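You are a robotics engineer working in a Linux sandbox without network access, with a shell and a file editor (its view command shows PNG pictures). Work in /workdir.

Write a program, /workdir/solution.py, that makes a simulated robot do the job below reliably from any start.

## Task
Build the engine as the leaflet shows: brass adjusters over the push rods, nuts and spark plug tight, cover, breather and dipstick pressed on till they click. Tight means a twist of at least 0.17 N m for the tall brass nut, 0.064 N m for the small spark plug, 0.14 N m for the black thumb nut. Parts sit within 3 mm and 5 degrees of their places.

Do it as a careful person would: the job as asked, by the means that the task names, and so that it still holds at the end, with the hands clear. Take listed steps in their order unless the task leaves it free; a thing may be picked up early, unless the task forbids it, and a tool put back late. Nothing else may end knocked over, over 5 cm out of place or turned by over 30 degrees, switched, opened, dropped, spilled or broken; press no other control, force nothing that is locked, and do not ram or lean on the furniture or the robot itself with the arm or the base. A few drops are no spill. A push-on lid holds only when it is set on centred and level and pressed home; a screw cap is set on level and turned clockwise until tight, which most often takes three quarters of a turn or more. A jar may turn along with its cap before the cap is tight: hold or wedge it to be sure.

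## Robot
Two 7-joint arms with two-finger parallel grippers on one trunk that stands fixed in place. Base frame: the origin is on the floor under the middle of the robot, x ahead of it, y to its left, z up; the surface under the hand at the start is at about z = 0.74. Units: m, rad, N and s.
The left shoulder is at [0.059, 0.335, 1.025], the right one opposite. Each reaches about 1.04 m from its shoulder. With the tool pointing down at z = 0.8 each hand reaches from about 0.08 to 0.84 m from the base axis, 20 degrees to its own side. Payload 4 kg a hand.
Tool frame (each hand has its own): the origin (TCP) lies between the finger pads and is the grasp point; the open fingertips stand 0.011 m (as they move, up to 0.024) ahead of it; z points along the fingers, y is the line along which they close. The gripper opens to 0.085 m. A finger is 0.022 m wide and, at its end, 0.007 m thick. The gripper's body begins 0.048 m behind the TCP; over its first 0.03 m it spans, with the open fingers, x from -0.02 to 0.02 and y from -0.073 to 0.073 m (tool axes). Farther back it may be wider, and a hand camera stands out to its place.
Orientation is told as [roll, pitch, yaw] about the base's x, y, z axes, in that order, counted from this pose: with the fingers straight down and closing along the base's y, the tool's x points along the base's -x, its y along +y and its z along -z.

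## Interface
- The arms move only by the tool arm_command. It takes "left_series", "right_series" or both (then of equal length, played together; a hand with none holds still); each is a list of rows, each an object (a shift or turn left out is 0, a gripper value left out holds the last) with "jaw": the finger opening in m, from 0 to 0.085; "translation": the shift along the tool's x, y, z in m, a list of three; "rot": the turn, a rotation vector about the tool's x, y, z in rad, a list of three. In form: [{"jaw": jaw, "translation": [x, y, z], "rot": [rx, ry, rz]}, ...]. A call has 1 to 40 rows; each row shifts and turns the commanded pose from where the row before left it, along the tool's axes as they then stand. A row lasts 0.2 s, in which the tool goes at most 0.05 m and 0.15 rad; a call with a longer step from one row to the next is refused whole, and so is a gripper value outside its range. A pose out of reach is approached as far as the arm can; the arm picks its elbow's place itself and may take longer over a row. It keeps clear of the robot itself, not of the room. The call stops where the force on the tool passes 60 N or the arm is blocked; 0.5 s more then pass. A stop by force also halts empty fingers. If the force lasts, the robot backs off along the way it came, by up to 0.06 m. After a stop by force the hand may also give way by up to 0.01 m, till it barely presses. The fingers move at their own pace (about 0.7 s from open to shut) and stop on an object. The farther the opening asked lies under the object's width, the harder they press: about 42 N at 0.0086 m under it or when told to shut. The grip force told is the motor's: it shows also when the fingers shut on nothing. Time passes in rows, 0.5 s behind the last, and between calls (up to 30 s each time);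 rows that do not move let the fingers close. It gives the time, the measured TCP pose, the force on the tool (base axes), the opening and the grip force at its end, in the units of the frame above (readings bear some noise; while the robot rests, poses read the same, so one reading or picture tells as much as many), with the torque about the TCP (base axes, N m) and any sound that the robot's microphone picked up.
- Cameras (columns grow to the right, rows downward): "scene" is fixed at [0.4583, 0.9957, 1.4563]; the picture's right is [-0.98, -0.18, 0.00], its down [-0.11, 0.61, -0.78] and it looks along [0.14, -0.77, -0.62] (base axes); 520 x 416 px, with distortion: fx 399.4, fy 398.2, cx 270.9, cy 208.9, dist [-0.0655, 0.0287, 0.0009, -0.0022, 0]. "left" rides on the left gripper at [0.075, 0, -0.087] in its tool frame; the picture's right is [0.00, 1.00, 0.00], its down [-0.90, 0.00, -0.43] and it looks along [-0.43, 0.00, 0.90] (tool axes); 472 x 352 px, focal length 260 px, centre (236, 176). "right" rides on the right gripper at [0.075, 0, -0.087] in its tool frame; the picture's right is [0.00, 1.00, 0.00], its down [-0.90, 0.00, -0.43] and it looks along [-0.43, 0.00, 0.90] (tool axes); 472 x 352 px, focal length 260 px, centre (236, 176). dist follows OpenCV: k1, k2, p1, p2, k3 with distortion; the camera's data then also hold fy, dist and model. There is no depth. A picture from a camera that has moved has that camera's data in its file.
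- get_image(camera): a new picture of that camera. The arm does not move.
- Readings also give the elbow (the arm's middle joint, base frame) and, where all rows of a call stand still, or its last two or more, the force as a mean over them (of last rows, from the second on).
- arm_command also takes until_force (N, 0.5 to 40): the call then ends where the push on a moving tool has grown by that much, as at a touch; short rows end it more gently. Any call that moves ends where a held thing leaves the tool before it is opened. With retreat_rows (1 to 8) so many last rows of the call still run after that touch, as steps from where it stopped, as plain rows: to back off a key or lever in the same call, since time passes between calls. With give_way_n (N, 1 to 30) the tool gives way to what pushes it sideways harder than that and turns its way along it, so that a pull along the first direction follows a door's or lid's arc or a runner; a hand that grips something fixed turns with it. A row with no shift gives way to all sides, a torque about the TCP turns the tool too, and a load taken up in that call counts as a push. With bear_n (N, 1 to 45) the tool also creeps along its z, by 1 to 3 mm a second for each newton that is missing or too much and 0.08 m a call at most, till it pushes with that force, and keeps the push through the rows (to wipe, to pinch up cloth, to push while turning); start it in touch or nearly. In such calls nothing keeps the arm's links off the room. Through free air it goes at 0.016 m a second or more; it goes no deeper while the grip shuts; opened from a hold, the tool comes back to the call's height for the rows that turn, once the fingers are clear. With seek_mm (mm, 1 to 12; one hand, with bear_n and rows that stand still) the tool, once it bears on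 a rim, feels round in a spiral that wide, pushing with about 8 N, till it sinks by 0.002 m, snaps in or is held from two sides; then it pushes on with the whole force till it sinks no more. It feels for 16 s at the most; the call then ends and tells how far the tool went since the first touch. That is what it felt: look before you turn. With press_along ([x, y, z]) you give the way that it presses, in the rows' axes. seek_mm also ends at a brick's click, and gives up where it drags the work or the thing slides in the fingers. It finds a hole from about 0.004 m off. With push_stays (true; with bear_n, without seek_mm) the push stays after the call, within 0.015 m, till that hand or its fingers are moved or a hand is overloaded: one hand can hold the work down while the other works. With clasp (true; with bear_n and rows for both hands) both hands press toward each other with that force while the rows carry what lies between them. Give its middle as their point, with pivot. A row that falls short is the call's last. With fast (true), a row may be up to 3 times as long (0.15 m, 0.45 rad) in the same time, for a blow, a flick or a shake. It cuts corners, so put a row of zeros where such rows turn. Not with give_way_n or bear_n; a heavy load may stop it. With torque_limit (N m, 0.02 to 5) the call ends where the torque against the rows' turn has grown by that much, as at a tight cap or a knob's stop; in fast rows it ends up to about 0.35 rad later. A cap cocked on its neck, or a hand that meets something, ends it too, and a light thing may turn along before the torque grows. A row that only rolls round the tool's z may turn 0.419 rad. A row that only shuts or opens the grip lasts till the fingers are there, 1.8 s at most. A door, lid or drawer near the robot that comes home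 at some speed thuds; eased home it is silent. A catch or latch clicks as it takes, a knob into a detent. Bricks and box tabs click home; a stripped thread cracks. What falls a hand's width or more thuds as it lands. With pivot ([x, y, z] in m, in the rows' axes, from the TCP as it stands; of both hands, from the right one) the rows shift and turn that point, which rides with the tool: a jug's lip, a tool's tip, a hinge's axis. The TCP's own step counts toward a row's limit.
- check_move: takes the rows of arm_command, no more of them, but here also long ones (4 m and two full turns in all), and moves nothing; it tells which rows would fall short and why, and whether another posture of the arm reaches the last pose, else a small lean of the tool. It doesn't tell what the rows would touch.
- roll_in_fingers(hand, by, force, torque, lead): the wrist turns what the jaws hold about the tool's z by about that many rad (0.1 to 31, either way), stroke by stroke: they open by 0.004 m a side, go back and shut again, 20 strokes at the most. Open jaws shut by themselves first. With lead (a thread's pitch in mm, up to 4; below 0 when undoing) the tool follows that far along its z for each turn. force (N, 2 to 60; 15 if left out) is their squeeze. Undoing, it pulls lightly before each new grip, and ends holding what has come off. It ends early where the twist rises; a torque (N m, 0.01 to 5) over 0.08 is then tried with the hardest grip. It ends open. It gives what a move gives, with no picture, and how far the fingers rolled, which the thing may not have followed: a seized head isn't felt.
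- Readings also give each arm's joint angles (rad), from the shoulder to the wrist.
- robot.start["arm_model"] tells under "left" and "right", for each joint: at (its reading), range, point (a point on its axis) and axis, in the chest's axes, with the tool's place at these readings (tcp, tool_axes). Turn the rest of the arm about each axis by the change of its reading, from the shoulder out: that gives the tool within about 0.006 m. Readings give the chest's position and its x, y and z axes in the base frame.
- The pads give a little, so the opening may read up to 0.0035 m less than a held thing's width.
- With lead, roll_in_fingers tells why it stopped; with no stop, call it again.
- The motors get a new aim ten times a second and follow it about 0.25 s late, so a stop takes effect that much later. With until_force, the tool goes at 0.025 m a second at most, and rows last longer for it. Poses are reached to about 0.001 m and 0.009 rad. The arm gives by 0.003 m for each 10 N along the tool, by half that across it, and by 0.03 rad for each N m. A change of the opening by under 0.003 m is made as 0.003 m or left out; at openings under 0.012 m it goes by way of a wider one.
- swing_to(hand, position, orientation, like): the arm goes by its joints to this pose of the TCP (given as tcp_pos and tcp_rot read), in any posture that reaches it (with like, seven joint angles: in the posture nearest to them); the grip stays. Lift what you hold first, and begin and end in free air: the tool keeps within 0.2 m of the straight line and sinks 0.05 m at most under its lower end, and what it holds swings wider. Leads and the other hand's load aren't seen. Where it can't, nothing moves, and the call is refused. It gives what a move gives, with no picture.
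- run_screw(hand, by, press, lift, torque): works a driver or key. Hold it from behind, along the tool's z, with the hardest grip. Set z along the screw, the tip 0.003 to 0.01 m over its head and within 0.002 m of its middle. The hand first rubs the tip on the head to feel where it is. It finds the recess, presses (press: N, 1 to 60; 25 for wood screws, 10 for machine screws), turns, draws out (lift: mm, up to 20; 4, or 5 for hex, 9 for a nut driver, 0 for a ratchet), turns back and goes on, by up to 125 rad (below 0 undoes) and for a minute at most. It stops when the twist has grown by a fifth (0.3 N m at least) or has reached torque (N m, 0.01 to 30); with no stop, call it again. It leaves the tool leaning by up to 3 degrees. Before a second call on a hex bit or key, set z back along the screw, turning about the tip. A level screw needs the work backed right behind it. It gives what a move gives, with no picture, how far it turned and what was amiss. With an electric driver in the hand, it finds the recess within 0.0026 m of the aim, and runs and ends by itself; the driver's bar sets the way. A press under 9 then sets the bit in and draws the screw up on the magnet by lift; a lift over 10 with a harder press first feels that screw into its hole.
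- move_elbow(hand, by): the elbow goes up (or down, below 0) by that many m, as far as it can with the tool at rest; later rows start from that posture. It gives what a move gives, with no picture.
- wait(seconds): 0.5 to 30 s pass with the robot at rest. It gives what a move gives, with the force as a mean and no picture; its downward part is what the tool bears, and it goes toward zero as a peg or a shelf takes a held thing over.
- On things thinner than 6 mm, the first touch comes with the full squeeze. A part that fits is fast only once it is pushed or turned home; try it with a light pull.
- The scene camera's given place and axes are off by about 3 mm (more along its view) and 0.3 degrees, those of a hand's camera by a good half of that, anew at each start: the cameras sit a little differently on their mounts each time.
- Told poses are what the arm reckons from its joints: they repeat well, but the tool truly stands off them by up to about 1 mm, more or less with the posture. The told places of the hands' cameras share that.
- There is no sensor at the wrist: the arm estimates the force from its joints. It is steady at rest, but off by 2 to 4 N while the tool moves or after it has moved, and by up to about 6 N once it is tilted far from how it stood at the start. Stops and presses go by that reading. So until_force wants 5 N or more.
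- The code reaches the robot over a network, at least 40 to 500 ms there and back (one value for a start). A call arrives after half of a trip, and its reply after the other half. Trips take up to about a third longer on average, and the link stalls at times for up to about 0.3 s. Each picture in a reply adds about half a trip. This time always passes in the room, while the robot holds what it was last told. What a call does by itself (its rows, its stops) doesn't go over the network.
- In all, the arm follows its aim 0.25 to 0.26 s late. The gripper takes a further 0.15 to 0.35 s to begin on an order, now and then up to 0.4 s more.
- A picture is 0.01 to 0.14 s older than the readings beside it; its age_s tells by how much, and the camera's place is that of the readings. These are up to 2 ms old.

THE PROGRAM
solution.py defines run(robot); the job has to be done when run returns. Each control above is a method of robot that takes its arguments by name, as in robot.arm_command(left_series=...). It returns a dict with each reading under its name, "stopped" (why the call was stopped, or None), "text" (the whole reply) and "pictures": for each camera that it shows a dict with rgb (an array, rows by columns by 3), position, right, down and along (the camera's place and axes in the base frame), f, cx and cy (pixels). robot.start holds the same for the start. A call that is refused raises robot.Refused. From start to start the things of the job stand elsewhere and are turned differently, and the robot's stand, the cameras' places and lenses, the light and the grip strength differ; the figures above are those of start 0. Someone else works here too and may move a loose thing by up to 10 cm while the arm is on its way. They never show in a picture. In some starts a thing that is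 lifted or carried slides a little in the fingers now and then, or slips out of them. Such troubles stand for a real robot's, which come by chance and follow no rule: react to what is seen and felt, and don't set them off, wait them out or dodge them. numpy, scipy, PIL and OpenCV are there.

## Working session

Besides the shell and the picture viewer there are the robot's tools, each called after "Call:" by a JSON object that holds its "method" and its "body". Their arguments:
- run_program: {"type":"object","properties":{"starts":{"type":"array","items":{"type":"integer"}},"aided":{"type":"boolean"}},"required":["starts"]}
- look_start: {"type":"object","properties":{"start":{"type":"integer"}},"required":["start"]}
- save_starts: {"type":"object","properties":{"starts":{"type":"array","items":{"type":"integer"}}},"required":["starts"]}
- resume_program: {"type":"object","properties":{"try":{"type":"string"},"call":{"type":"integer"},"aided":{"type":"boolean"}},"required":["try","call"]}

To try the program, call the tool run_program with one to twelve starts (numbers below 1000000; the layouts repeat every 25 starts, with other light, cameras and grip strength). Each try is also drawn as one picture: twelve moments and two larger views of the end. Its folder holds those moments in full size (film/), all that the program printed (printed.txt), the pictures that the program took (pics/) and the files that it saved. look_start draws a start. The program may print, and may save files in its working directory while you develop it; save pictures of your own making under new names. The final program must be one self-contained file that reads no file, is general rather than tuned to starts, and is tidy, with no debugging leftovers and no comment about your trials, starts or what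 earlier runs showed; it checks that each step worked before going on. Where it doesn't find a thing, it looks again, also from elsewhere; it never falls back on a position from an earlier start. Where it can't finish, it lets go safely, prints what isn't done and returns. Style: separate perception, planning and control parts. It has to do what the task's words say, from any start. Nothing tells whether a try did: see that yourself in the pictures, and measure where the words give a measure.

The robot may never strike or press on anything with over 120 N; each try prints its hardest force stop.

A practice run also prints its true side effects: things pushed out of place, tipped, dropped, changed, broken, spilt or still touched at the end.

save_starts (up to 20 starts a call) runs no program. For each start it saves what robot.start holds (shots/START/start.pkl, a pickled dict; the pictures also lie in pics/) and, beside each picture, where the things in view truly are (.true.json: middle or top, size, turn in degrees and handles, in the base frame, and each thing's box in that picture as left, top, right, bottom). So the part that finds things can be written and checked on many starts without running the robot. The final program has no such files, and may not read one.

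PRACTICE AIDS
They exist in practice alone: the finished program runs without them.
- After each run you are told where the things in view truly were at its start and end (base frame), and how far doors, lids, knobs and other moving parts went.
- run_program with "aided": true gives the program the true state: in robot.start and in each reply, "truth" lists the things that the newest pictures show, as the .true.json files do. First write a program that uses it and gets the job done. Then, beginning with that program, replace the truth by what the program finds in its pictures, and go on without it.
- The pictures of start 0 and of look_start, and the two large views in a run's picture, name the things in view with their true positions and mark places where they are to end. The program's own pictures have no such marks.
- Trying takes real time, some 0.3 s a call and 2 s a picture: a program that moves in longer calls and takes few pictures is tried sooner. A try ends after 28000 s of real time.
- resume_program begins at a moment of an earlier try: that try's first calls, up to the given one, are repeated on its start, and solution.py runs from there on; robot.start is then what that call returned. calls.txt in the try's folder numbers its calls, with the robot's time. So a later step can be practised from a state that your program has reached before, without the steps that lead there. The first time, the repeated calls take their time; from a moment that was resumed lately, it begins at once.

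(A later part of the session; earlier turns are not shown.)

```bash
cd /workdir; wc -l src/*; ls dev; cat dev/build.sh; cat dev/ed.py
```

```text
   115 src/10_geometry.py
   241 src/20_shapes.py
    41 src/25_gripper.py
   141 src/30_parts.py
    86 src/35_steps.py
   340 src/40_vision.py
   166 src/45_world.py
    77 src/50_kinematics.py
   336 src/55_planning.py
   209 src/70_control.py
   339 src/80_job.py
  2091 total
ba.py
build.sh
cal_engine.py
crop.py
ctxhook.py
data.py
ed.py
ex1.py
ex10.py
ex11.py
ex12.py
ex13.py
ex14.py
ex15.py
ex16.py
ex17.py
ex2.py
ex3.py
ex4.py
ex5.py
ex6.py
ex7.py
ex8.py
ex9.py
exlib.py
hooks.py
meas.py
replay.py
show.py
t_detect.py
t_load.py
t_plan.py
t_route.py
t_show.py
tools.py
trace.py
truthlib.py
util.py
vis.py
#!/bin/bash
# build.sh final | build.sh "FAST=1;LIMIT=1800;RESUME='...'"
cd /workdir; cat src/*.py > solution.py
if [ "$1" != final ]; then echo "$1" >> solution.py; cat dev/trace.py >> solution.py; fi
python3 -c "import ast;ast.parse(open('solution.py').read())"
python3 -m pyflakes solution.py 2>/dev/null | head
true
import glob
def sub(n,a,b):
    f,=glob.glob(f'/workdir/src/{n}_*.py'); s=open(f).read(); assert s.count(a)==1,(f,a,s.count(a)); open(f,'w').write(s.replace(a,b))
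def between(n,a,b,new):
    """replaces from the start of a up to (not including) b"""
    f,=glob.glob(f'/workdir/src/{n}_*.py'); s=open(f).read(); assert s.count(a)==1,(f,a,s.count(a)); i=s.index(a); j=s.index(b,i+len(a)) if b else len(s); open(f,'w').write(s[:i]+new+s[j:])
```

```bash
cd /workdir; cat src/80_job.py
```

```text
# =============================================================================
# The job: looking, fetching, fitting and fastening, step by step.
# =============================================================================

class Fitter:
    """Builds the engine with both hands, one at a time."""

    SURVEY = {"right": ((0.44, -0.15), (0.44, -0.42), (0.72, -0.42), (0.72, -0.15)),
              "left": ((0.44, 0.3), (0.44, 0.52), (0.7, 0.52), (0.72, 0.3), (0.72, 0.08), (0.44, 0.08))}
    OUTLOOKS = ((180, 0), (90, 25), (270, 25))  # the tool's yaw and the slant of the view, in degrees
    CLOSE, NEARBY, OVERVIEW = 0.19, 0.3, 0.4  # distances to look from
    ROUNDS = 14  # at most, for one step

    def __init__(self, robot):
        self.sounds = []
        self.hands = [Hand(robot, side, self.sounds) for side in ("right", "left")]
        self.bench = Bench()
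        self.router = Router(self.bench, self.hands)
        self.to_do = list(STEPS)
        self.outlooks = itertools.cycle(self.OUTLOOKS)
        self.hand, self.leg = self.hands[0], None  # the hand that moved last, and the last carry
        self.sought = Counter()  # what was still missing after the last survey
        self.screwed = Counter()  # how far each step's part has been turned

    def build(self):
        for hand in self.hands:
            with suppress(Trouble):
                hand.swing_home()
        self.get_acquainted()
        while self.to_do:
            self.fit(self.to_do[0])
            self.to_do.pop(0)

    def fit(self, step):
        """Carries out one step. Each round begins with a look at how the last one left things."""
        site = None
        for _ in range(self.ROUNDS):
            try:
                self.put_back()
                if site is not None and self.is_in_place(step, site):
                    return self.fasten(step)
                self.look_for(step.part, site)
                site = self.carry(step)
            except Trouble as trouble:
                print(f"{step.part.name}: {trouble}")
                site = site if trouble.site is None else trouble.site
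        raise Trouble(f"the {step.part.name} could not be fitted")

    def withdraw(self):
        """Puts down what is still held and takes both hands clear."""
        for action in (self.put_back, lambda: self.park(self.hands[0]), lambda: self.park(self.hands[1])):
            try:
                action()
            except Trouble as trouble:
                print(f"While withdrawing: {trouble}")

    # --- Getting about ---

    def obstacles(self):
        """The known things. A part that is unaccounted for may be standing over its seat."""
        things = self.bench.things()
        for step in self.to_do[:1] if self.leg and not self.leg.hand.load else ():
            if self.bench.missing()[step.part]:
                things.append(Thing(step.part, raised(self.bench.seat(step), step.travel + step.way_in)))
        return things

    def travel(self, hand, goal, jaw=None):
        """Takes the hand over the things to the goal, once the other is out of the way."""
        for other in self.hands:
            if other is not hand:
                self.park(other)
        self.hand = hand
        self._fly(hand, goal, jaw)

    def park(self, hand):
        if gap(hand.aim, hand.kinematics.parking)[0] > 0.05:
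            self._fly(hand, hand.kinematics.parking, None)

    def _fly(self, hand, goal, jaw):
        heights = HeightMap(self.obstacles(), TRAVEL_MARGIN, TRAVEL_FLOOR)
        points = [whole_gripper(opening)[::2] for opening in (hand.opening, jaw) if opening is not None]
        if hand.load:
            points.append(apply(hand.load.pose, some_of(hand.load.shape.skin, 600)))
        points = np.vstack(points)
        clearance = heights.clearance(hand.aim, points)[0]
        if clearance < 0:
            hand.rise(TRAVEL_MARGIN - clearance)
        for bring_into_posture in (hand.lift_elbow, hand.swing_home):
            bring_into_posture()
            way = next(filter(hand.can_follow, ways_over(hand, goal, heights, points)), None)
            if way:
                return hand.follow(way, jaw)
        hand.failures.append(goal)
        raise Trouble(f"the {hand.side} arm finds no way there")

    # --- Looking ---

    def go_and_see(self, hands, target, distance, yaw, slant, of=None):
        """Brings one of the hands to where its camera shows the target, which may be part of a thing."""
        screens = self.bench.things(without=of)
        hand, tool = viewpoint(hands, self.obstacles(), screens, target, distance, yaw, slant)
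        self.travel(hand, tool, FULLY_OPEN)
        return hand

    def survey(self):
        """Pictures of the whole bench, each time from another side. The first calibrate the cameras."""
        (yaw, slant), pictures = next(self.outlooks), []
        for hand in self.hands:
            shots, tools = [], []
            for x, y in self.SURVEY[hand.side]:
                with suppress(Trouble):
                    self.go_and_see([hand], np.array([x, y, TABLE]), self.OVERVIEW, yaw * DEG, slant * DEG)
                    shots.append(hand.shot())
                    tools.append(hand.pose)
            if shots and not hand.camera.calibrated:
                hand.camera.calibrate(shots, tools)
            pictures += [hand.camera.picture(shot, FULLY_OPEN) for shot in shots]
        return pictures

    def get_acquainted(self):
        """Finds the things, and the engine's exact place."""
        for _ in self.OUTLOOKS:
            if self.bench.missing() or not self.bench.the(CRANKCASE):
                self.bench.search(self.survey())
        self.sought, engine = self.bench.missing(), self.bench.the(CRANKCASE)
        if not engine:
            raise Trouble("the crankcase is not to be seen")
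        deck = apply(engine.pose, [0, 0, 0.1])
        self.bench.refine(engine, [self.go_and_see(self.hands, deck, 0.24, yaw * DEG, 30 * DEG, of=engine).picture()
                                   for yaw in (90, 180, 270)])

    def look_for(self, part, site):
        """Looks for what has gone missing: round the site, and then everywhere."""
        pictures = []
        for yaw, slant in self.OUTLOOKS if site is not None else ():
            if self.bench.missing() - self.sought:
                spot = np.array([*site[:2], TABLE])
                pictures.append(self.go_and_see(self.hands, spot, self.NEARBY, yaw * DEG, slant * DEG).picture())
                self.take_stock(pictures, spot, (0.15, 0.15))
        if self.bench.missing() - self.sought or not self.loose(part):
            self.take_stock(self.survey() + pictures, Bench.MIDDLE, Bench.SPANS)
        self.sought = self.bench.missing()

    def take_stock(self, pictures, around, spans):
        """Forgets what the pictures no longer show, and searches them for what is missing."""
        bench = self.bench
        for thing in dict.fromkeys(thing for picture in pictures for thing in bench.in_view(picture)):
            best = View(pictures, bench.things(without=thing)).best_for(thing.shape, thing.pose).pictures
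            if not bench.is_racked(thing) and not bench.review(thing, best):
                bench.forget(thing)
        bench.search(pictures, around, spans)

    def loose(self, part):
        return [thing for thing in self.bench.loose if thing.shape is part]

    def study(self, leg):
        """Takes a close picture of the leg's thing, and corrects by it that thing and its neighbours."""
        thing, yaw = leg.thing, heading(leg.take.place @ leg.hold.tool)
        distance = self.CLOSE + thing.shape.radius / 2
        picture = self.go_and_see([leg.hand], thing.middle, distance, yaw, 15 * DEG, of=thing).picture()
        self.confirm(thing, self.bench.review(thing, [picture], 10 * MM, either_way=True))
        for other in self.bench.in_view(picture):
            if other is not thing and other.distance(thing.middle) < thing.shape.radius + 0.05:
                self.bench.review(other, [picture])
        return picture

    def confirm(self, thing, is_there):
        if not is_there:
            self.bench.forget(thing)
            raise Trouble(f"the {thing.shape.name} is not where it was", thing.middle)

    # --- Carrying ---

    def carry(self, step):
        """Makes one carry toward the step's seat. Gives the place where the thing was left."""
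        goal = raised(self.bench.seat(step), step.travel + step.drop)
        rough = self.choose(step.part, goal)
        thing, close_up = rough.thing, self.study(rough)
        leg = thing.shape is step.part and self.router.leg(thing, goal) or self.router.leg_aside(thing)
        if not leg:
            raise Trouble(f"there is no room to grip the {thing.shape.name}")
        self.pick_up(leg, close_up)
        if leg.final:
            self.insert(leg, step)
        else:
            self.set_down(leg, leg.leave)
        return leg.leave.place[:3, 3]

    def choose(self, part, goal):
        """The best leg for any part of this kind, or else one that takes it or a neighbour into the open."""
        legs = list(filter(None, (self.router.leg(thing, goal) for thing in self.loose(part))))
        if legs:
            return min(legs, key=lambda leg: leg.cost)
        for thing in self.loose(part):
            for other in (thing, *self.router.obstacles(thing)):
                leg = self.router.leg_aside(other)
                if leg:
                    return leg
        raise Trouble(f"no {part.name} is in sight and within reach", goal[:3, 3])

    def pick_up(self, leg, close_up):
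        hand, thing, planned = leg.hand, leg.thing, leg.thing.pose
        self.travel(hand, raised(leg.take.place @ leg.hold.tool, APPROACH), leg.take.opening)
        picture = hand.picture()
        if thing in self.bench.in_view(picture, share=0.6):
            self.confirm(thing, self.bench.review(thing, [picture], 3 * MM) and gap(planned, thing.pose)[0] < 5 * MM)
            self.bench.refine(thing, [picture, close_up])
        leg.take.place = thing.pose @ inverse(planned) @ leg.take.place
        tool = leg.take.place @ leg.hold.tool
        hand.move(raised(tool, APPROACH - 0.01))
        self.bench.forget(thing)
        self.leg = leg
        try:
            hand.grasp(thing.shape, leg.hold, tool)
        except Trouble:
            hand.failures.append(tool)
            hand.release(leg.take.opening)
            raise
        hand.rise()

    def set_down(self, leg, grip):
        hand, thing = leg.hand, leg.thing
        tool = grip.place @ inverse(hand.load.pose)
        self.travel(hand, raised(tool, 0.04))
        hand.lower(raised(tool, -3 * MM), step=2 * MM)
        thing.pose = grip.resting
        self.bench.loose.append(thing)
        hand.release(grip.opening)

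    def put_back(self):
        """Takes what is still in the fingers back to where it came from."""
        if self.leg and self.leg.hand.load:
            self.set_down(self.leg, self.leg.take)

    # --- Fitting ---

    def insert(self, leg, step):
        hand, part = leg.hand, step.part
        room = Room(self.bench.things())
        goal = raised(leg.leave.place, -step.drop)
        hover = raised(goal, max(step.way_in, -room.tight.clearance(goal, part.skin)[0]) + 12 * MM)
        self.travel(hand, hover @ inverse(hand.load.pose))
        for _ in range(3):
            picture = self.check_load(leg)
            distance, angle = gap(hand.pose @ hand.load.pose, hover)
            if distance < 3 * MM and angle < 3 * DEG:
                break
            hand.move(hover @ inverse(hand.load.pose))
        drop = np.clip(MM - room.headroom(goal @ inverse(hand.load.pose), leg.hold.width), 0, step.drop)
        held = Thing(part, picture.gripper.pose @ hand.load.pose)
        tool = self.bench.drift(step.host, picture, [held]) @ goal @ inverse(hand.load.pose)
        self.sounds.clear()
        self.screwed[step] = 0
        try:
            hand.ease_in(raised(tool, step.way_in), tool[2, 3] + drop, push=0 if drop else 3 * MM)
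        except Trouble:
            hand.failures.append(tool)
            raise
        hand.release(leg.leave.opening)

    def check_load(self, leg):
        """Takes a picture and learns from it how the load now sits in the fingers."""
        hand = leg.hand
        picture = hand.picture()
        sighting = sight_load(picture, hand.load)
        if sighting.edges < 0.2 or abs(hand.opening - leg.hold.width) > 2.5 * MM:
            hand.failures.append(leg.take.place @ leg.hold.tool)
            raise Trouble(f"the {hand.load.shape.name} does not sit in the fingers as it should")
        hand.load.pose = sighting.pose
        return picture

    def is_in_place(self, step, site):
        """Whether a part that was let go at the site is on its seat, or on its thread or catch.
        The hand looks from where it is, and at need from elsewhere."""
        part, seat, pictures = step.part, self.bench.seat(step), []
        if not self.bench.missing()[part] or np.linalg.norm((site - seat[:3, 3])[:2]) > part.radius + 0.02:
            return False
        places = [raised(seat, height) for height in {0, step.travel / 2, step.travel}]
        top = apply(seat, UP * part.hull[:, 2].max())
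        for turned in (0, 120, -120):
            if turned:
                self.go_and_see(self.hands, top, self.CLOSE, heading(self.hand.aim) + turned * DEG, 25 * DEG)
            picture = self.hand.picture()
            picture.stand_at(inverse(self.bench.drift(step.host, picture, [Thing(part, seat)])) @ picture.camera)
            pictures.append(picture)
            sighting = self.bench.sight_at(part, places, pictures)
            distance, angle = min(gap(sighting.pose, place) for place in places)
            if sighting.score > 0.5 and distance < 4 * MM and angle < 5 * DEG:
                return True
        return False

    # --- Fastening ---

    def fasten(self, step):
        seat = self.bench.seat(step)
        if step.torque:
            self.screw_on(step, seat)
        elif step.travel:
            self.press_on(step, seat)
        self.bench.fixed.append(Thing(step.part, seat))

    def come_over(self, hand, tool, opening, thing, host):
        """Brings the hand over its pose at the thing, and gives that pose as a picture corrects it."""
        self.travel(hand, raised(tool, SHORT_APPROACH), opening)
        tool = pose(apply(self.bench.drift(host, hand.picture(), [thing]), tool[:3, 3]), tool[:3, :3])
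        hand.move(raised(tool, SHORT_APPROACH - 5 * MM))
        return tool

    def screw_on(self, step, seat):
        def travel_left():
            return max(step.travel - self.screwed[step] * THREAD_PITCH / (2 * math.pi), 0)
        thing = Thing(step.part, raised(seat, travel_left()))
        hand, tool, opening = screwing_grip(thing, seat, Room(self.bench.things()), self.hands)
        hand.lower(self.come_over(hand, tool, opening, thing, step.host), step=2.5 * MM)
        turned, tight = hand.screw(step.torque)
        self.screwed[step] += turned
        hand.rise(SHORT_APPROACH)
        if not tight or travel_left() > 2 * MM:
            raise Trouble(f"the {step.part.name} did not go tight on its seat", seat[:3, 3])

    def press_on(self, step, seat):
        if not self.hand.heard_click():
            thing = Thing(step.part, raised(seat, step.travel))
            hand, tool = pressing_pose(thing, Room(self.bench.things()), self.hands)
            hand.lower(raised(self.come_over(hand, tool, 0.0, thing, step.host), -6 * MM))
            hand.press()
        if not self.hand.heard_click():
            raise Trouble(f"the {step.part.name} did not click", seat[:3, 3])


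def run(robot):
    fitter = Fitter(robot)
    try:
        fitter.build()
    except Trouble as trouble:
        print(f"Stopped: {trouble}. Not done: {', '.join(step.part.name for step in fitter.to_do)}.")
    fitter.withdraw()
```

```bash
cd /workdir; cat src/45_world.py
```

```text
class HeightMap:
    """How high the things reach at each place of the bench, each grown sideways by a margin."""

    CORNER, EXTENT = np.array([0.1, -0.8]), np.array([1.0, 1.7])

    def __init__(self, things, margin, floor=TABLE):
        self.cell = max(margin / 4, MM)
        self.heights = np.full((self.EXTENT / self.cell).astype(int), floor, np.float32)
        for thing in things:
            points = apply(thing.pose, thing.shape.skin)
            np.maximum.at(self.heights, self._cells(points), points[:, 2].astype(np.float32))
        size = 2 * round(margin / self.cell) + 1
        disc = cv2.getStructuringElement(cv2.MORPH_ELLIPSE if size > 3 else cv2.MORPH_RECT, (size, size))
        self.heights = cv2.dilate(self.heights, disc)

    def _cells(self, points):
        return tuple(np.clip(((points[..., axis] - self.CORNER[axis]) / self.cell).astype(np.int32),
                             0, self.heights.shape[axis] - 1) for axis in (0, 1))

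    def under(self, points):
        return self.heights[self._cells(points)]

    def clearance(self, frames, points):
        """For each of the frames, how far its points stay above the things."""
        frames = np.asarray(frames, np.float32).reshape(-1, 4, 4)
        least = [np.zeros(0)]
        for first in range(0, len(frames), 100):
            batch = frames[first:first + 100]
            placed = points.astype(np.float32) @ batch[:, :3, :3].transpose(0, 2, 1) + batch[:, None, :3, 3]
            least.append((placed[..., 2] - self.under(placed)).min(1))
        return np.concatenate(least)


class Bench:
    """What is known to be where, and how pictures bring that up to date."""

    MIDDLE, SPANS = np.array([0.61, 0.05, TABLE]), (0.39, 0.68)
    FIXTURES = (CRANKCASE, LEAFLET, RACK, GASKET_REST)
    SEARCH_ORDER = (CRANKCASE, LEAFLET, RACK, *GASKETS, GASKET_REST, BARREL, HEAD, COVER, SPARK_PLUG, PUSH_ROD,
                    BREATHER, DIPSTICK, NUT, ROCKER, THUMB_NUT, FOLLOWER)
    SURE, DOUBTFUL = 0.55, 0.4  # scores of sightings

    def __init__(self):
        self.fixed, self.loose = [], []
        self.dismissed = []  # where things have been taken from, or were not borne out

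    def things(self, without=None):
        return [thing for thing in self.fixed + self.loose if thing is not without]

    def the(self, part):
        """The fixture or the fitted part of this kind."""
        return next((thing for thing in self.fixed if thing.shape is part), None)

    def missing(self):
        """How many of each part are neither fitted nor known to lie somewhere."""
        return Counter(step.part for step in STEPS) - Counter(thing.shape for thing in self.things())

    def sockets(self, part):
        """The poses in which a part of this kind may stand in the rack."""
        rack = self.the(RACK)
        return [rack.pose @ shift(0, y * MM, foot * MM) for y, foot in RACKED.get(part, ())] if rack else []

    def is_racked(self, thing):
        return any(gap(socket, thing.pose)[0] < MM for socket in self.sockets(thing.shape))

    def forget(self, thing):
        """Takes a loose thing off the list; sightings at its place count for less from now on."""
        self.loose.remove(thing)
        self.dismissed.append(Thing(thing.shape, thing.pose))

    # --- Finding things ---

    def search(self, pictures, around=MIDDLE, spans=SPANS):
        """Adds what is missing, as far as the pictures show it in this area."""
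        for part in self.SEARCH_ORDER:
            count = int(not self.the(part)) if part in self.FIXTURES else self.missing()[part]
            for sighting in self._sightings(part, count, pictures, around, spans) if count else ():
                thing = Thing(part, sighting.pose)
                if count and sighting.score > self.DOUBTFUL - 0.05 and not self._overlaps(thing):
                    (self.fixed if part in self.FIXTURES else self.loose).append(thing)
                    count -= 1

    def _sightings(self, part, count, pictures, around, spans):
        """Sightings of the part, the best first; other attitudes than the usual one are tried at need."""
        things = self.things()
        view = View([picture.discounted(things) for picture in pictures], things)
        spots = self._spots(part, around, spans)
        rests = [raised(UPRIGHT, GASKET_LEVEL)] * (part in GASKETS) + part.rests
        if self.sockets(part):
            usual = [View(pictures, things).best_for(part, socket).judge(part, socket)
                     for socket in self.sockets(part) if not self._overlaps(Thing(part, socket))]
        else:
            usual = view.search(part, rests.pop(0), spots, count + 3)
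        ranked = [(self._credit(part, sighting) + 0.15, sighting) for sighting in usual]
        if sum(rank > self.SURE + 0.15 for rank, _ in ranked) < count:
            ranked += [(self._credit(part, sighting), sighting) for rest in rests
                       for sighting in view.search(part, rest, spots, count + 2)]
        return [sighting for _, sighting in sorted(ranked, key=lambda pair: -pair[0])]

    def _credit(self, part, sighting):
        middle = apply(sighting.pose, part.middle)
        dismissals = sum(other.shape is part and other.distance(middle) < 5 * MM for other in self.dismissed)
        return sighting.score - 0.15 * dismissals

    def _spots(self, part, around, spans):
        """Places where the part could lie: on the mat, or on something hardly higher."""
        spots = around + grid(spans, np.clip(part.radius / 7, 2.5 * MM, 12 * MM))
        supports = [] if part in self.FIXTURES else self.things(without=self.the(GASKET_REST))
        spots[:, 2] = HeightMap(supports, MM).under(spots)
        return spots[spots[:, 2] < TABLE + 7 * MM]

    def _overlaps(self, thing):
        points = apply(thing.pose, some_of(thing.shape.skin, 200))
        return any(np.mean(other.distance(points) < 0) > 0.2 for other in self.loose)

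    # --- Keeping track of things ---

    def in_view(self, picture, share=0.8):
        """The loose things of which the picture should show this much."""
        return [thing for thing in self.loose
                if picture.share_of(thing.shape, thing.pose, self.things(without=thing)) > share]

    def review(self, thing, pictures, reach=6 * MM, either_way=False):
        """Corrects the pose of a loose thing if the pictures show it within reach. True if they do."""
        part, view = thing.shape, View(pictures, self.things(without=thing))
        if self.is_racked(thing):
            self.refine(thing, pictures)
            sighting = view.judge(part, thing.pose)
        elif either_way:
            sighting = view.identify(part, thing.pose, reach)
        else:
            sighting = view.settle(part, thing.pose, reach, reach / part.radius)
        if sighting.score > self.DOUBTFUL:
            thing.pose = sighting.pose
        return sighting.score > self.DOUBTFUL

    def refine(self, thing, pictures):
        """Fits the pose of a thing to the pictures. What stands in the rack goes by the rack."""
        racked = list(filter(self.is_racked, self.loose))
        leader, riders = (self.the(RACK), racked) if thing in racked else (thing, [])
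        view = View(pictures, self.things(without=leader))
        freedom = (3 * MM, 3 * MM, 0, 0, 0, 0.03 * leader.shape.can_turn(leader.pose))
        correction = view.fit(leader.shape, leader.pose, freedom) @ inverse(leader.pose)
        for moved in (leader, *riders):
            moved.pose = correction @ moved.pose

    # --- The engine ---

    def seat(self, step):
        return self.the(CRANKCASE).pose @ step.seat

    def drift(self, host, picture, others=()):
        """The small shift from where the host is held to be to where this picture shows it."""
        thing = self.the(host)
        view = View([picture], [*self.things(without=thing), *others])
        seen = view.fit(host, thing.pose, (0.7 * MM, 0.7 * MM, 0.3 * MM, 0, 0, 0.004))
        return seen @ inverse(thing.pose)

    def sight_at(self, part, places, pictures):
        """The best sighting of the part close to one of these poses on the engine."""
        view = View(pictures, self.things())
        freedom = (MM, MM, 2 * MM, 0.01, 0.01, 0.03 * part.can_turn(places[0]))
        return max((view.judge(part, view.fit(part, place, freedom)) for place in places),
                   key=lambda sighting: sighting.score)
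```

```bash
cd /workdir; cat src/10_geometry.py src/20_shapes.py src/25_gripper.py
```

```text
import copy
import itertools
import math
from collections import Counter
from contextlib import suppress
from dataclasses import dataclass
from functools import cached_property, lru_cache

import cv2
import numpy as np
from scipy import ndimage
from scipy.spatial.transform import Rotation

# =============================================================================
# Geometry. Poses are 4 x 4 matrices in the base frame; lengths are in metres.
# =============================================================================

MM = 1e-3
DEG = math.pi / 180
UP = np.array([0.0, 0.0, 1.0])
FINGERS_DOWN = np.diag([-1.0, 1.0, -1.0, 1.0])


class Trouble(Exception):
    """A step did not go as planned. The site, if there is one, is where to look what happened."""

    def __init__(self, message, site=None):
        super().__init__(message)
        self.site = site


def pose(position=(0, 0, 0), rotation=np.eye(3)):
    matrix = np.eye(4)
    matrix[:3, :3] = rotation
    matrix[:3, 3] = position
    return matrix


def shift(x=0.0, y=0.0, z=0.0):
    return pose((x, y, z))


def turn(x=0.0, y=0.0, z=0.0):
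    """The pose that turns by this rotation vector."""
    return pose(rotation=cv2.Rodrigues(np.array([x, y, z], float))[0])


def inverse(frame):
    return pose(-frame[:3, :3].T @ frame[:3, 3], frame[:3, :3].T)


def apply(frame, points):
    return np.asarray(points) @ frame[:3, :3].T + frame[:3, 3]


def unit(vectors):
    return vectors / np.maximum(np.linalg.norm(vectors, axis=-1, keepdims=True), 1e-12)


def wrap(angle, period=2 * math.pi):
    return (angle + period / 2) % period - period / 2


def rotation_vector(frame):
    return Rotation.from_matrix(frame[:3, :3]).as_rotvec()


def yaw_of(frame):
    return math.atan2(frame[1, 0], frame[0, 0])


def heading(tool):
    """The yaw of a tool pose whose fingers close along a level line."""
    return math.atan2(-tool[0, 1], tool[1, 1])


def gap(first, second):
    """The distance and the angle between two poses."""
    step = inverse(first) @ second
    return np.linalg.norm(step[:3, 3]), np.linalg.norm(rotation_vector(step))


def swing(start, end):
    """The shortest rotation vector that takes one direction to another."""
    axis = np.cross(start, end)
    return unit(axis) * math.atan2(np.linalg.norm(axis), np.dot(start, end))


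def tool_pose(position, yaw=0.0, pitch=0.0):
    """Fingers down, turned by yaw; a pitch above 0 points the camera more steeply down."""
    return shift(*position) @ turn(z=yaw) @ turn(y=pitch) @ FINGERS_DOWN


def raised(frame, height):
    return shift(z=height) @ frame


def at_height(frame, z):
    return raised(frame, z - frame[2, 3])


def spun(frame, angle, point):
    """The pose after a turn about the vertical through the point."""
    return shift(*point) @ turn(z=angle) @ shift(*-point) @ frame


def glide(start, end, step=0.045, step_angle=0.14, extra_turns=0):
    """Poses on the straight way to end; z swings the short way while the tool rolls about it."""
    lean = swing(start[:3, 2], end[:3, 2])
    roll = yaw_of(inverse(turn(*lean) @ start) @ end) + 2 * math.pi * extra_turns
    way = end[:3, 3] - start[:3, 3]
    count = max(1, math.ceil(max(np.linalg.norm(way) / step,
                                 math.hypot(np.linalg.norm(lean), roll) / step_angle)))
    return [pose(start[:3, 3] + way * s, (turn(*lean * s) @ start @ turn(z=roll * s))[:3, :3])
            for s in np.arange(1, count + 1) / count]


# =============================================================================
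# Shapes: what the camera looks for and what the hand keeps clear of.
# =============================================================================

# Ranges of log(red / green), log(blue / green) and log(green), each less that of the mat.
COLOURS = {"mat": ((-0.1, 0.11), (-0.12, 0.1), (-0.9, 0.6)),
           "metal": ((0.14, 0.36), (0.03, 0.28), (-9, 9)),
           "mirror": ((-0.1, 0.36), (-0.12, 0.28), (-9, 9)),
           "black": ((0.09, 0.42), (-0.05, 0.32), (-9, -0.4)),
           "slate": ((0.13, 0.31), (0.08, 0.3), (-0.7, -0.1)),
           "white": ((0.15, 0.36), (0, 0.24), (-0.3, 9)),
           "yellow": ((0.26, 0.63), (-9, -0.2), (-9, 9)),
           "wood": ((0.35, 0.58), (-0.4, -0.1), (-0.7, 0.3)),
           "copper": ((0.6, 1.0), (-0.65, -0.18), (-9, 9)),
           "red": ((0.6, 9), (-0.17, 0.35), (-9, 9)),
           "blue": ((-9, 0.1), (0.28, 9), (-9, 9))}
COLOUR_NUMBERS = {name: number for number, name in enumerate(COLOURS)}


def rounded_outline(half, corner):
    """The corners, anticlockwise, of a rectangle with rounded corners; a circle at most."""
    angles = (np.arange(24) + 0.5) * math.pi / 12
    spokes = np.stack([np.cos(angles), np.sin(angles)], 1)
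    if corner == 0:
        return np.sign(spokes[::6]) * half
    return np.sign(spokes) * (np.array(half) - corner) + spokes * corner


def along_outline(outline, spacing):
    """Evenly spread points on a closed outline, with the direction that it runs there."""
    sides = np.roll(outline, -1, 0) - outline
    ends = np.cumsum(np.linalg.norm(sides, axis=1))
    count = max(10, round(ends[-1] / spacing))
    runs = (np.arange(count) + 0.5) * ends[-1] / count
    side = np.searchsorted(ends, runs)
    tangents = unit(sides[side])
    return np.roll(outline, -1, 0)[side] - tangents * (ends[side] - runs)[:, None], tangents


def lifted(flat, z=0.0):
    return np.column_stack([flat, np.broadcast_to(z, len(flat))])


class Solid:
    """A prism along its own z with a rounded rectangle as its section. Sizes are given in mm.

    edges names those that show well: t(op rim), b(ottom rim) and s(ides). With no height
    it is a hole or a mark on a face that looks up.
    """

    def __init__(self, xs, ys, zs, corner=0.0, colour=None, edges="tbs", frame=np.eye(4)):
        bounds = np.array([xs, ys, zs], float) * MM
        self.frame = frame @ shift(*bounds.mean(1))
        self.to_local = inverse(self.frame)
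        self.half = (bounds[:, 1] - bounds[:, 0]) / 2
        self.corner, self.colour, self.edges = corner * MM, colour, edges
        self.outline = rounded_outline(self.half[:2], self.corner)
        sides = unit(np.roll(self.outline, -1, 0) - self.outline)
        self.normals = np.vstack([np.cross(lifted(sides), UP), UP, -UP])
        self.offsets = np.r_[np.sum(self.normals[:-2, :2] * self.outline, 1), self.half[2], self.half[2]]
        self.corners = apply(self.frame, np.vstack([lifted(self.outline, z) for z in (self.half[2], -self.half[2])]))

    def distance(self, points):
        """How far the points lie outside; below 0 inside."""
        beyond = np.abs(apply(self.to_local, points)) - self.half
        flat = beyond[..., :2] + self.corner
        aside = (np.linalg.norm(np.maximum(flat, 0), axis=-1) + np.minimum(flat.max(-1), 0)
                 - self.corner)
        above = beyond[..., 2]
        return (np.hypot(np.maximum(aside, 0), np.maximum(above, 0))
                + np.minimum(np.maximum(aside, above), 0))

    def hides(self, points, eye):
        """Which of the points it hides from the eye."""
        inside = self.offsets - 0.25 * MM
        start = apply(self.to_local, points) @ self.normals.T - inside
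        end = apply(self.to_local, eye) @ self.normals.T - inside
        with np.errstate(divide="ignore", invalid="ignore"):
            crossing = start / (start - end)
        enters = np.where(start > 0, np.where(end < 0, crossing, 2.0), 0.0).max(1)
        leaves = np.where((start <= 0) & (end > 0), crossing, 1.0).min(1)
        return enters < leaves

    def edge_samples(self, spacing):
        """Rows of point, tangent and the normals of the two faces that meet there, and
        whether the edge is a crease, which shows inside the silhouette too."""
        rows = []
        points, tangents = along_outline(self.outline, spacing)
        outward = np.cross(lifted(tangents), UP)
        for name, side in (("t", 1), ("b", -1)):
            if name in self.edges:
                cap = np.tile(UP * side, (len(points), 1))
                rows.append([lifted(points, side * self.half[2]), lifted(tangents),
                             outward if self.half[2] else cap, cap, np.ones(len(points), bool)])
        if "s" in self.edges:
            count, walls = max(1, round(2 * self.half[2] / spacing)), self.normals[:-2]
            for z in ((np.arange(count) + 0.5) * 2 / count - 1) * self.half[2]:
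                rows.append([lifted(self.outline, z), np.tile(UP, (len(walls), 1)), walls,
                             np.roll(walls, 1, 0), np.zeros(len(walls), bool)])
        return [[apply(self.frame, row[0])] + [v @ self.frame[:3, :3].T for v in row[1:4]] + [row[4]]
                for row in rows]

    def face_samples(self, spacing, inset=0.0):
        """Points spread over the surface, at least inset from its edges, and their normals."""
        def spread(half):
            count = max(2, math.ceil(2 * (half - inset) / spacing) + 1)
            return np.linspace(-1, 1, count) * max(half - inset, 0)
        rim, tangents = along_outline(self.outline, spacing)
        points = [lifted(rim, z) for z in spread(self.half[2])] if self.half[2] > inset else []
        normals = [np.cross(lifted(tangents), UP)] * len(points)
        grid = np.array(list(itertools.product(spread(self.half[0]), spread(self.half[1]))))
        grid = grid[(grid @ self.normals[:-2, :2].T <= self.offsets[:-2] - inset + 1e-6).all(1)]
        grid = np.vstack([grid, [[0, 0]]])
        for side in (1, -1) if self.half[2] else (1,):
            points.append(lifted(grid, side * self.half[2]))
            normals.append(np.tile(UP * side, (len(grid), 1)))
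        return apply(self.frame, np.vstack(points)), np.vstack(normals) @ self.frame[:3, :3].T


def rod(diameter, zs, x=0.0, y=0.0, **looks):
    radius = diameter / 2
    return Solid((x - radius, x + radius), (y - radius, y + radius), zs, radius, **looks)


def hole(diameter, z, x=0.0, y=0.0, colour=None):
    return rod(diameter, (z, z), x, y, colour=colour, edges="t")


class Shape:
    """Solids that make up one thing, with samples of its edges and faces."""

    def __init__(self, *solids, spacing=1.5):
        self.solids, self.spacing = solids, spacing * MM
        self.bodies = [solid for solid in solids if solid.half[2] > 0]
        self.hull = np.vstack([body.corners for body in self.bodies])
        self.middle = (self.hull.min(0) + self.hull.max(0)) / 2
        self.radius = np.linalg.norm(self.hull - self.middle, axis=1).max()

    @cached_property
    def edges(self):
        rows = [row for solid in self.solids for row in solid.edge_samples(self.spacing)]
        return [np.concatenate(column) for column in zip(*rows)]

    @cached_property
    def skin(self):
        return np.vstack([body.face_samples(2.5 * MM)[0] for body in self.bodies])

    @cached_property
    def patches(self):
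        """Points on the faces of known colour, with their normals and colours."""
        rows = []
        for solid in filter(lambda solid: solid.colour, self.solids):
            points, normals = solid.face_samples(1.5 * self.spacing, inset=0.8 * self.spacing)
            rows.append((points, normals, np.full(len(points), COLOUR_NUMBERS[solid.colour])))
        points, normals, colours = (np.concatenate(column) for column in zip(*rows))
        bare = self.distance(points + MM * normals) > 0.5 * MM
        for opening in filter(lambda solid: not solid.half[2] and not solid.colour, self.solids):
            bare &= opening.distance(points) > 0.5 * self.spacing
        return points[bare], normals[bare], colours[bare]

    def distance(self, points):
        return np.min([body.distance(points) for body in self.bodies], 0)

    def hides(self, points, eye):
        """Which of the points it hides from the eye."""
        hidden = np.zeros(len(points), bool)
        behind = np.flatnonzero(passes_near(points, eye, self.middle, self.radius))
        for body in self.bodies if len(behind) else ():
            near = behind[passes_near(points[behind], eye, body.frame[:3, 3], np.linalg.norm(body.half))]
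            if len(near):
                hidden[near] |= body.hides(points[near], eye)
        return hidden

    def visible_edges(self, eye):
        """The edge points that show from the eye, and their tangents."""
        points, tangents, first, second, crease = self.edges
        facing = [np.sum(normals * (eye - points), 1) > 0 for normals in (first, second)]
        shown = np.flatnonzero(np.where(crease, facing[0] | facing[1], facing[0] ^ facing[1]))
        shown = shown[~self.hides(points[shown], eye)]
        return points[shown], tangents[shown]

    def visible_patches(self, place, eye, most=60):
        """Some of its coloured points that face the eye when it is at this pose, and their colours.
        Steep metal faces mirror the mat."""
        points, normals, colours = self.patches
        eye = apply(inverse(place), eye)
        facing = some_of(np.flatnonzero(np.sum(normals * unit(eye - points), 1) > 0.4), 4 * most)
        shown = some_of(facing[~self.hides(points[facing], eye)], most)
        mirrors = (colours[shown] == COLOUR_NUMBERS["metal"]) & (normals[shown] @ place[2, :3] < 0.4)
        return apply(place, points[shown]), np.where(mirrors, COLOUR_NUMBERS["mirror"], colours[shown])


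def passes_near(points, eye, centre, radius):
    """Which of the lines from the eye to the points touch the sphere."""
    rays = points - eye
    shares = np.clip(rays @ (centre - eye) / np.einsum("ij,ij->i", rays, rays), 0, 1)
    misses = rays * shares[:, None] - (centre - eye)
    return np.einsum("ij,ij->i", misses, misses) < radius ** 2


def some_of(items, most):
    """At most so many of the items, spread over them without falling into their rhythm."""
    if len(items) <= most:
        return items
    return items[(np.arange(most) * 0.618034 % 1 * len(items)).astype(int)]


@dataclass(eq=False)
class Thing:
    """A shape at a pose."""
    shape: Shape
    pose: np.ndarray

    def distance(self, points):
        return self.shape.distance(apply(inverse(self.pose), points))

    def hides(self, points, eye):
        to_local = inverse(self.pose)
        return self.shape.hides(apply(to_local, points), apply(to_local, eye))

    @property
    def middle(self):
        return apply(self.pose, self.shape.middle)


@dataclass(eq=False)
class Load(Thing):
    """A thing in the fingers, with the point that they pinch and the way that was down
    when they took it, all in the tool's frame."""
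    pinch: np.ndarray
    down: np.ndarray

    def droops(self, down):
        """The poses, with their angles, that it passes if its weight swings it toward hanging."""
        lever = self.middle - self.pinch
        way = swing(unit(lever), down)
        most = min(np.linalg.norm(way), 30 * DEG) if np.linalg.norm(np.cross(lever, down)) > 4 * MM else 0
        return [(shift(*self.pinch) @ turn(*unit(way) * angle) @ shift(*-self.pinch) @ self.pose, angle)
                for angle in np.arange(0, most + DEG, 3 * DEG)]


# --- The gripper, in the tool's frame ---

ALONG_Y = turn(x=math.pi / 2)  # for solids that lie on their side: their z runs along -y
BOTH_FINGERS = (np.eye(4), turn(z=math.pi))
FULLY_OPEN = 0.085
CAMERA_MOUNT = shift(0.075, 0, -0.087) @ turn(y=-25.49 * DEG) @ turn(z=math.pi / 2)
OPEN_PADS = Shape(*[solid for finger in BOTH_FINGERS for solid in (
    Solid((-10.9, 10.9), (-35, 10.5), (42.7, 44.2), 2.5, frame=finger @ ALONG_Y),
    Solid((-10.9, 10.9), (-35, 10.5), (44.2, 49.5), 2.5, frame=finger @ ALONG_Y, edges="ts"),
    Solid((-14, 14), (-60, -24.5), (42, 72), frame=finger @ ALONG_Y, edges=""))], spacing=1.0)
HAND_BODY = [Solid((-20, 20), (-40, 40), (-80, -49)), Solid((-32, 32), (-40, 40), (-105, -75), 12),
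             rod(80, (-180, -100)), rod(96, (-350, -180)), Solid((-57, -30), (-22, 22), (-127, -87)),
             Solid((35, 99), (-18, 18), (-121, -86)), Solid((35, 83), (-51, 51), (-179, -139))]


def fingertip(opening):
    """How far the fingertips stand ahead of the TCP; they advance on an arc as they close."""
    return math.sqrt(0.0575 ** 2 - (opening / 2 - 0.0056) ** 2) - 0.0335


def link(start, end, half_width, finger):
    """A bar of the finger's linkage between two joints, given as (y, z) in mm."""
    run = np.subtract(end, start)
    frame = finger @ shift(0, *np.array(start) * MM) @ turn(x=-math.atan2(*run))
    return Solid((-half_width, half_width), (-6.5, 6.5), (-6, np.linalg.norm(run) + 6), frame=frame)


@lru_cache(maxsize=None)
def fingers(opening_mm):
    """Both fingers with their links at this opening."""
    inside, tip = opening_mm / 2, fingertip(opening_mm * MM) / MM
    bend = 0.8 * (1 - opening_mm / 85)
    inner, outer = (inside + 7.5, tip - 45), (inside + 25.5, tip - 51)
    knuckle = (30.6 + 31.7 * math.cos(bend - 0.12), -84 + 31.7 * math.sin(bend - 0.12))
    return Shape(*[solid for finger in BOTH_FINGERS for solid in (
        Solid((-11, 11), (inside, inside + 7), (tip - 38, tip), frame=finger),
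        Solid((-8, 8), (inside + 7, inside + 13), (tip - 40, tip - 7), frame=finger),
        link((13, -78), inner, 20, finger), link(inner, outer, 14, finger),
        link(outer, knuckle, 14, finger), link((30.6, -84), knuckle, 12, finger))])
```

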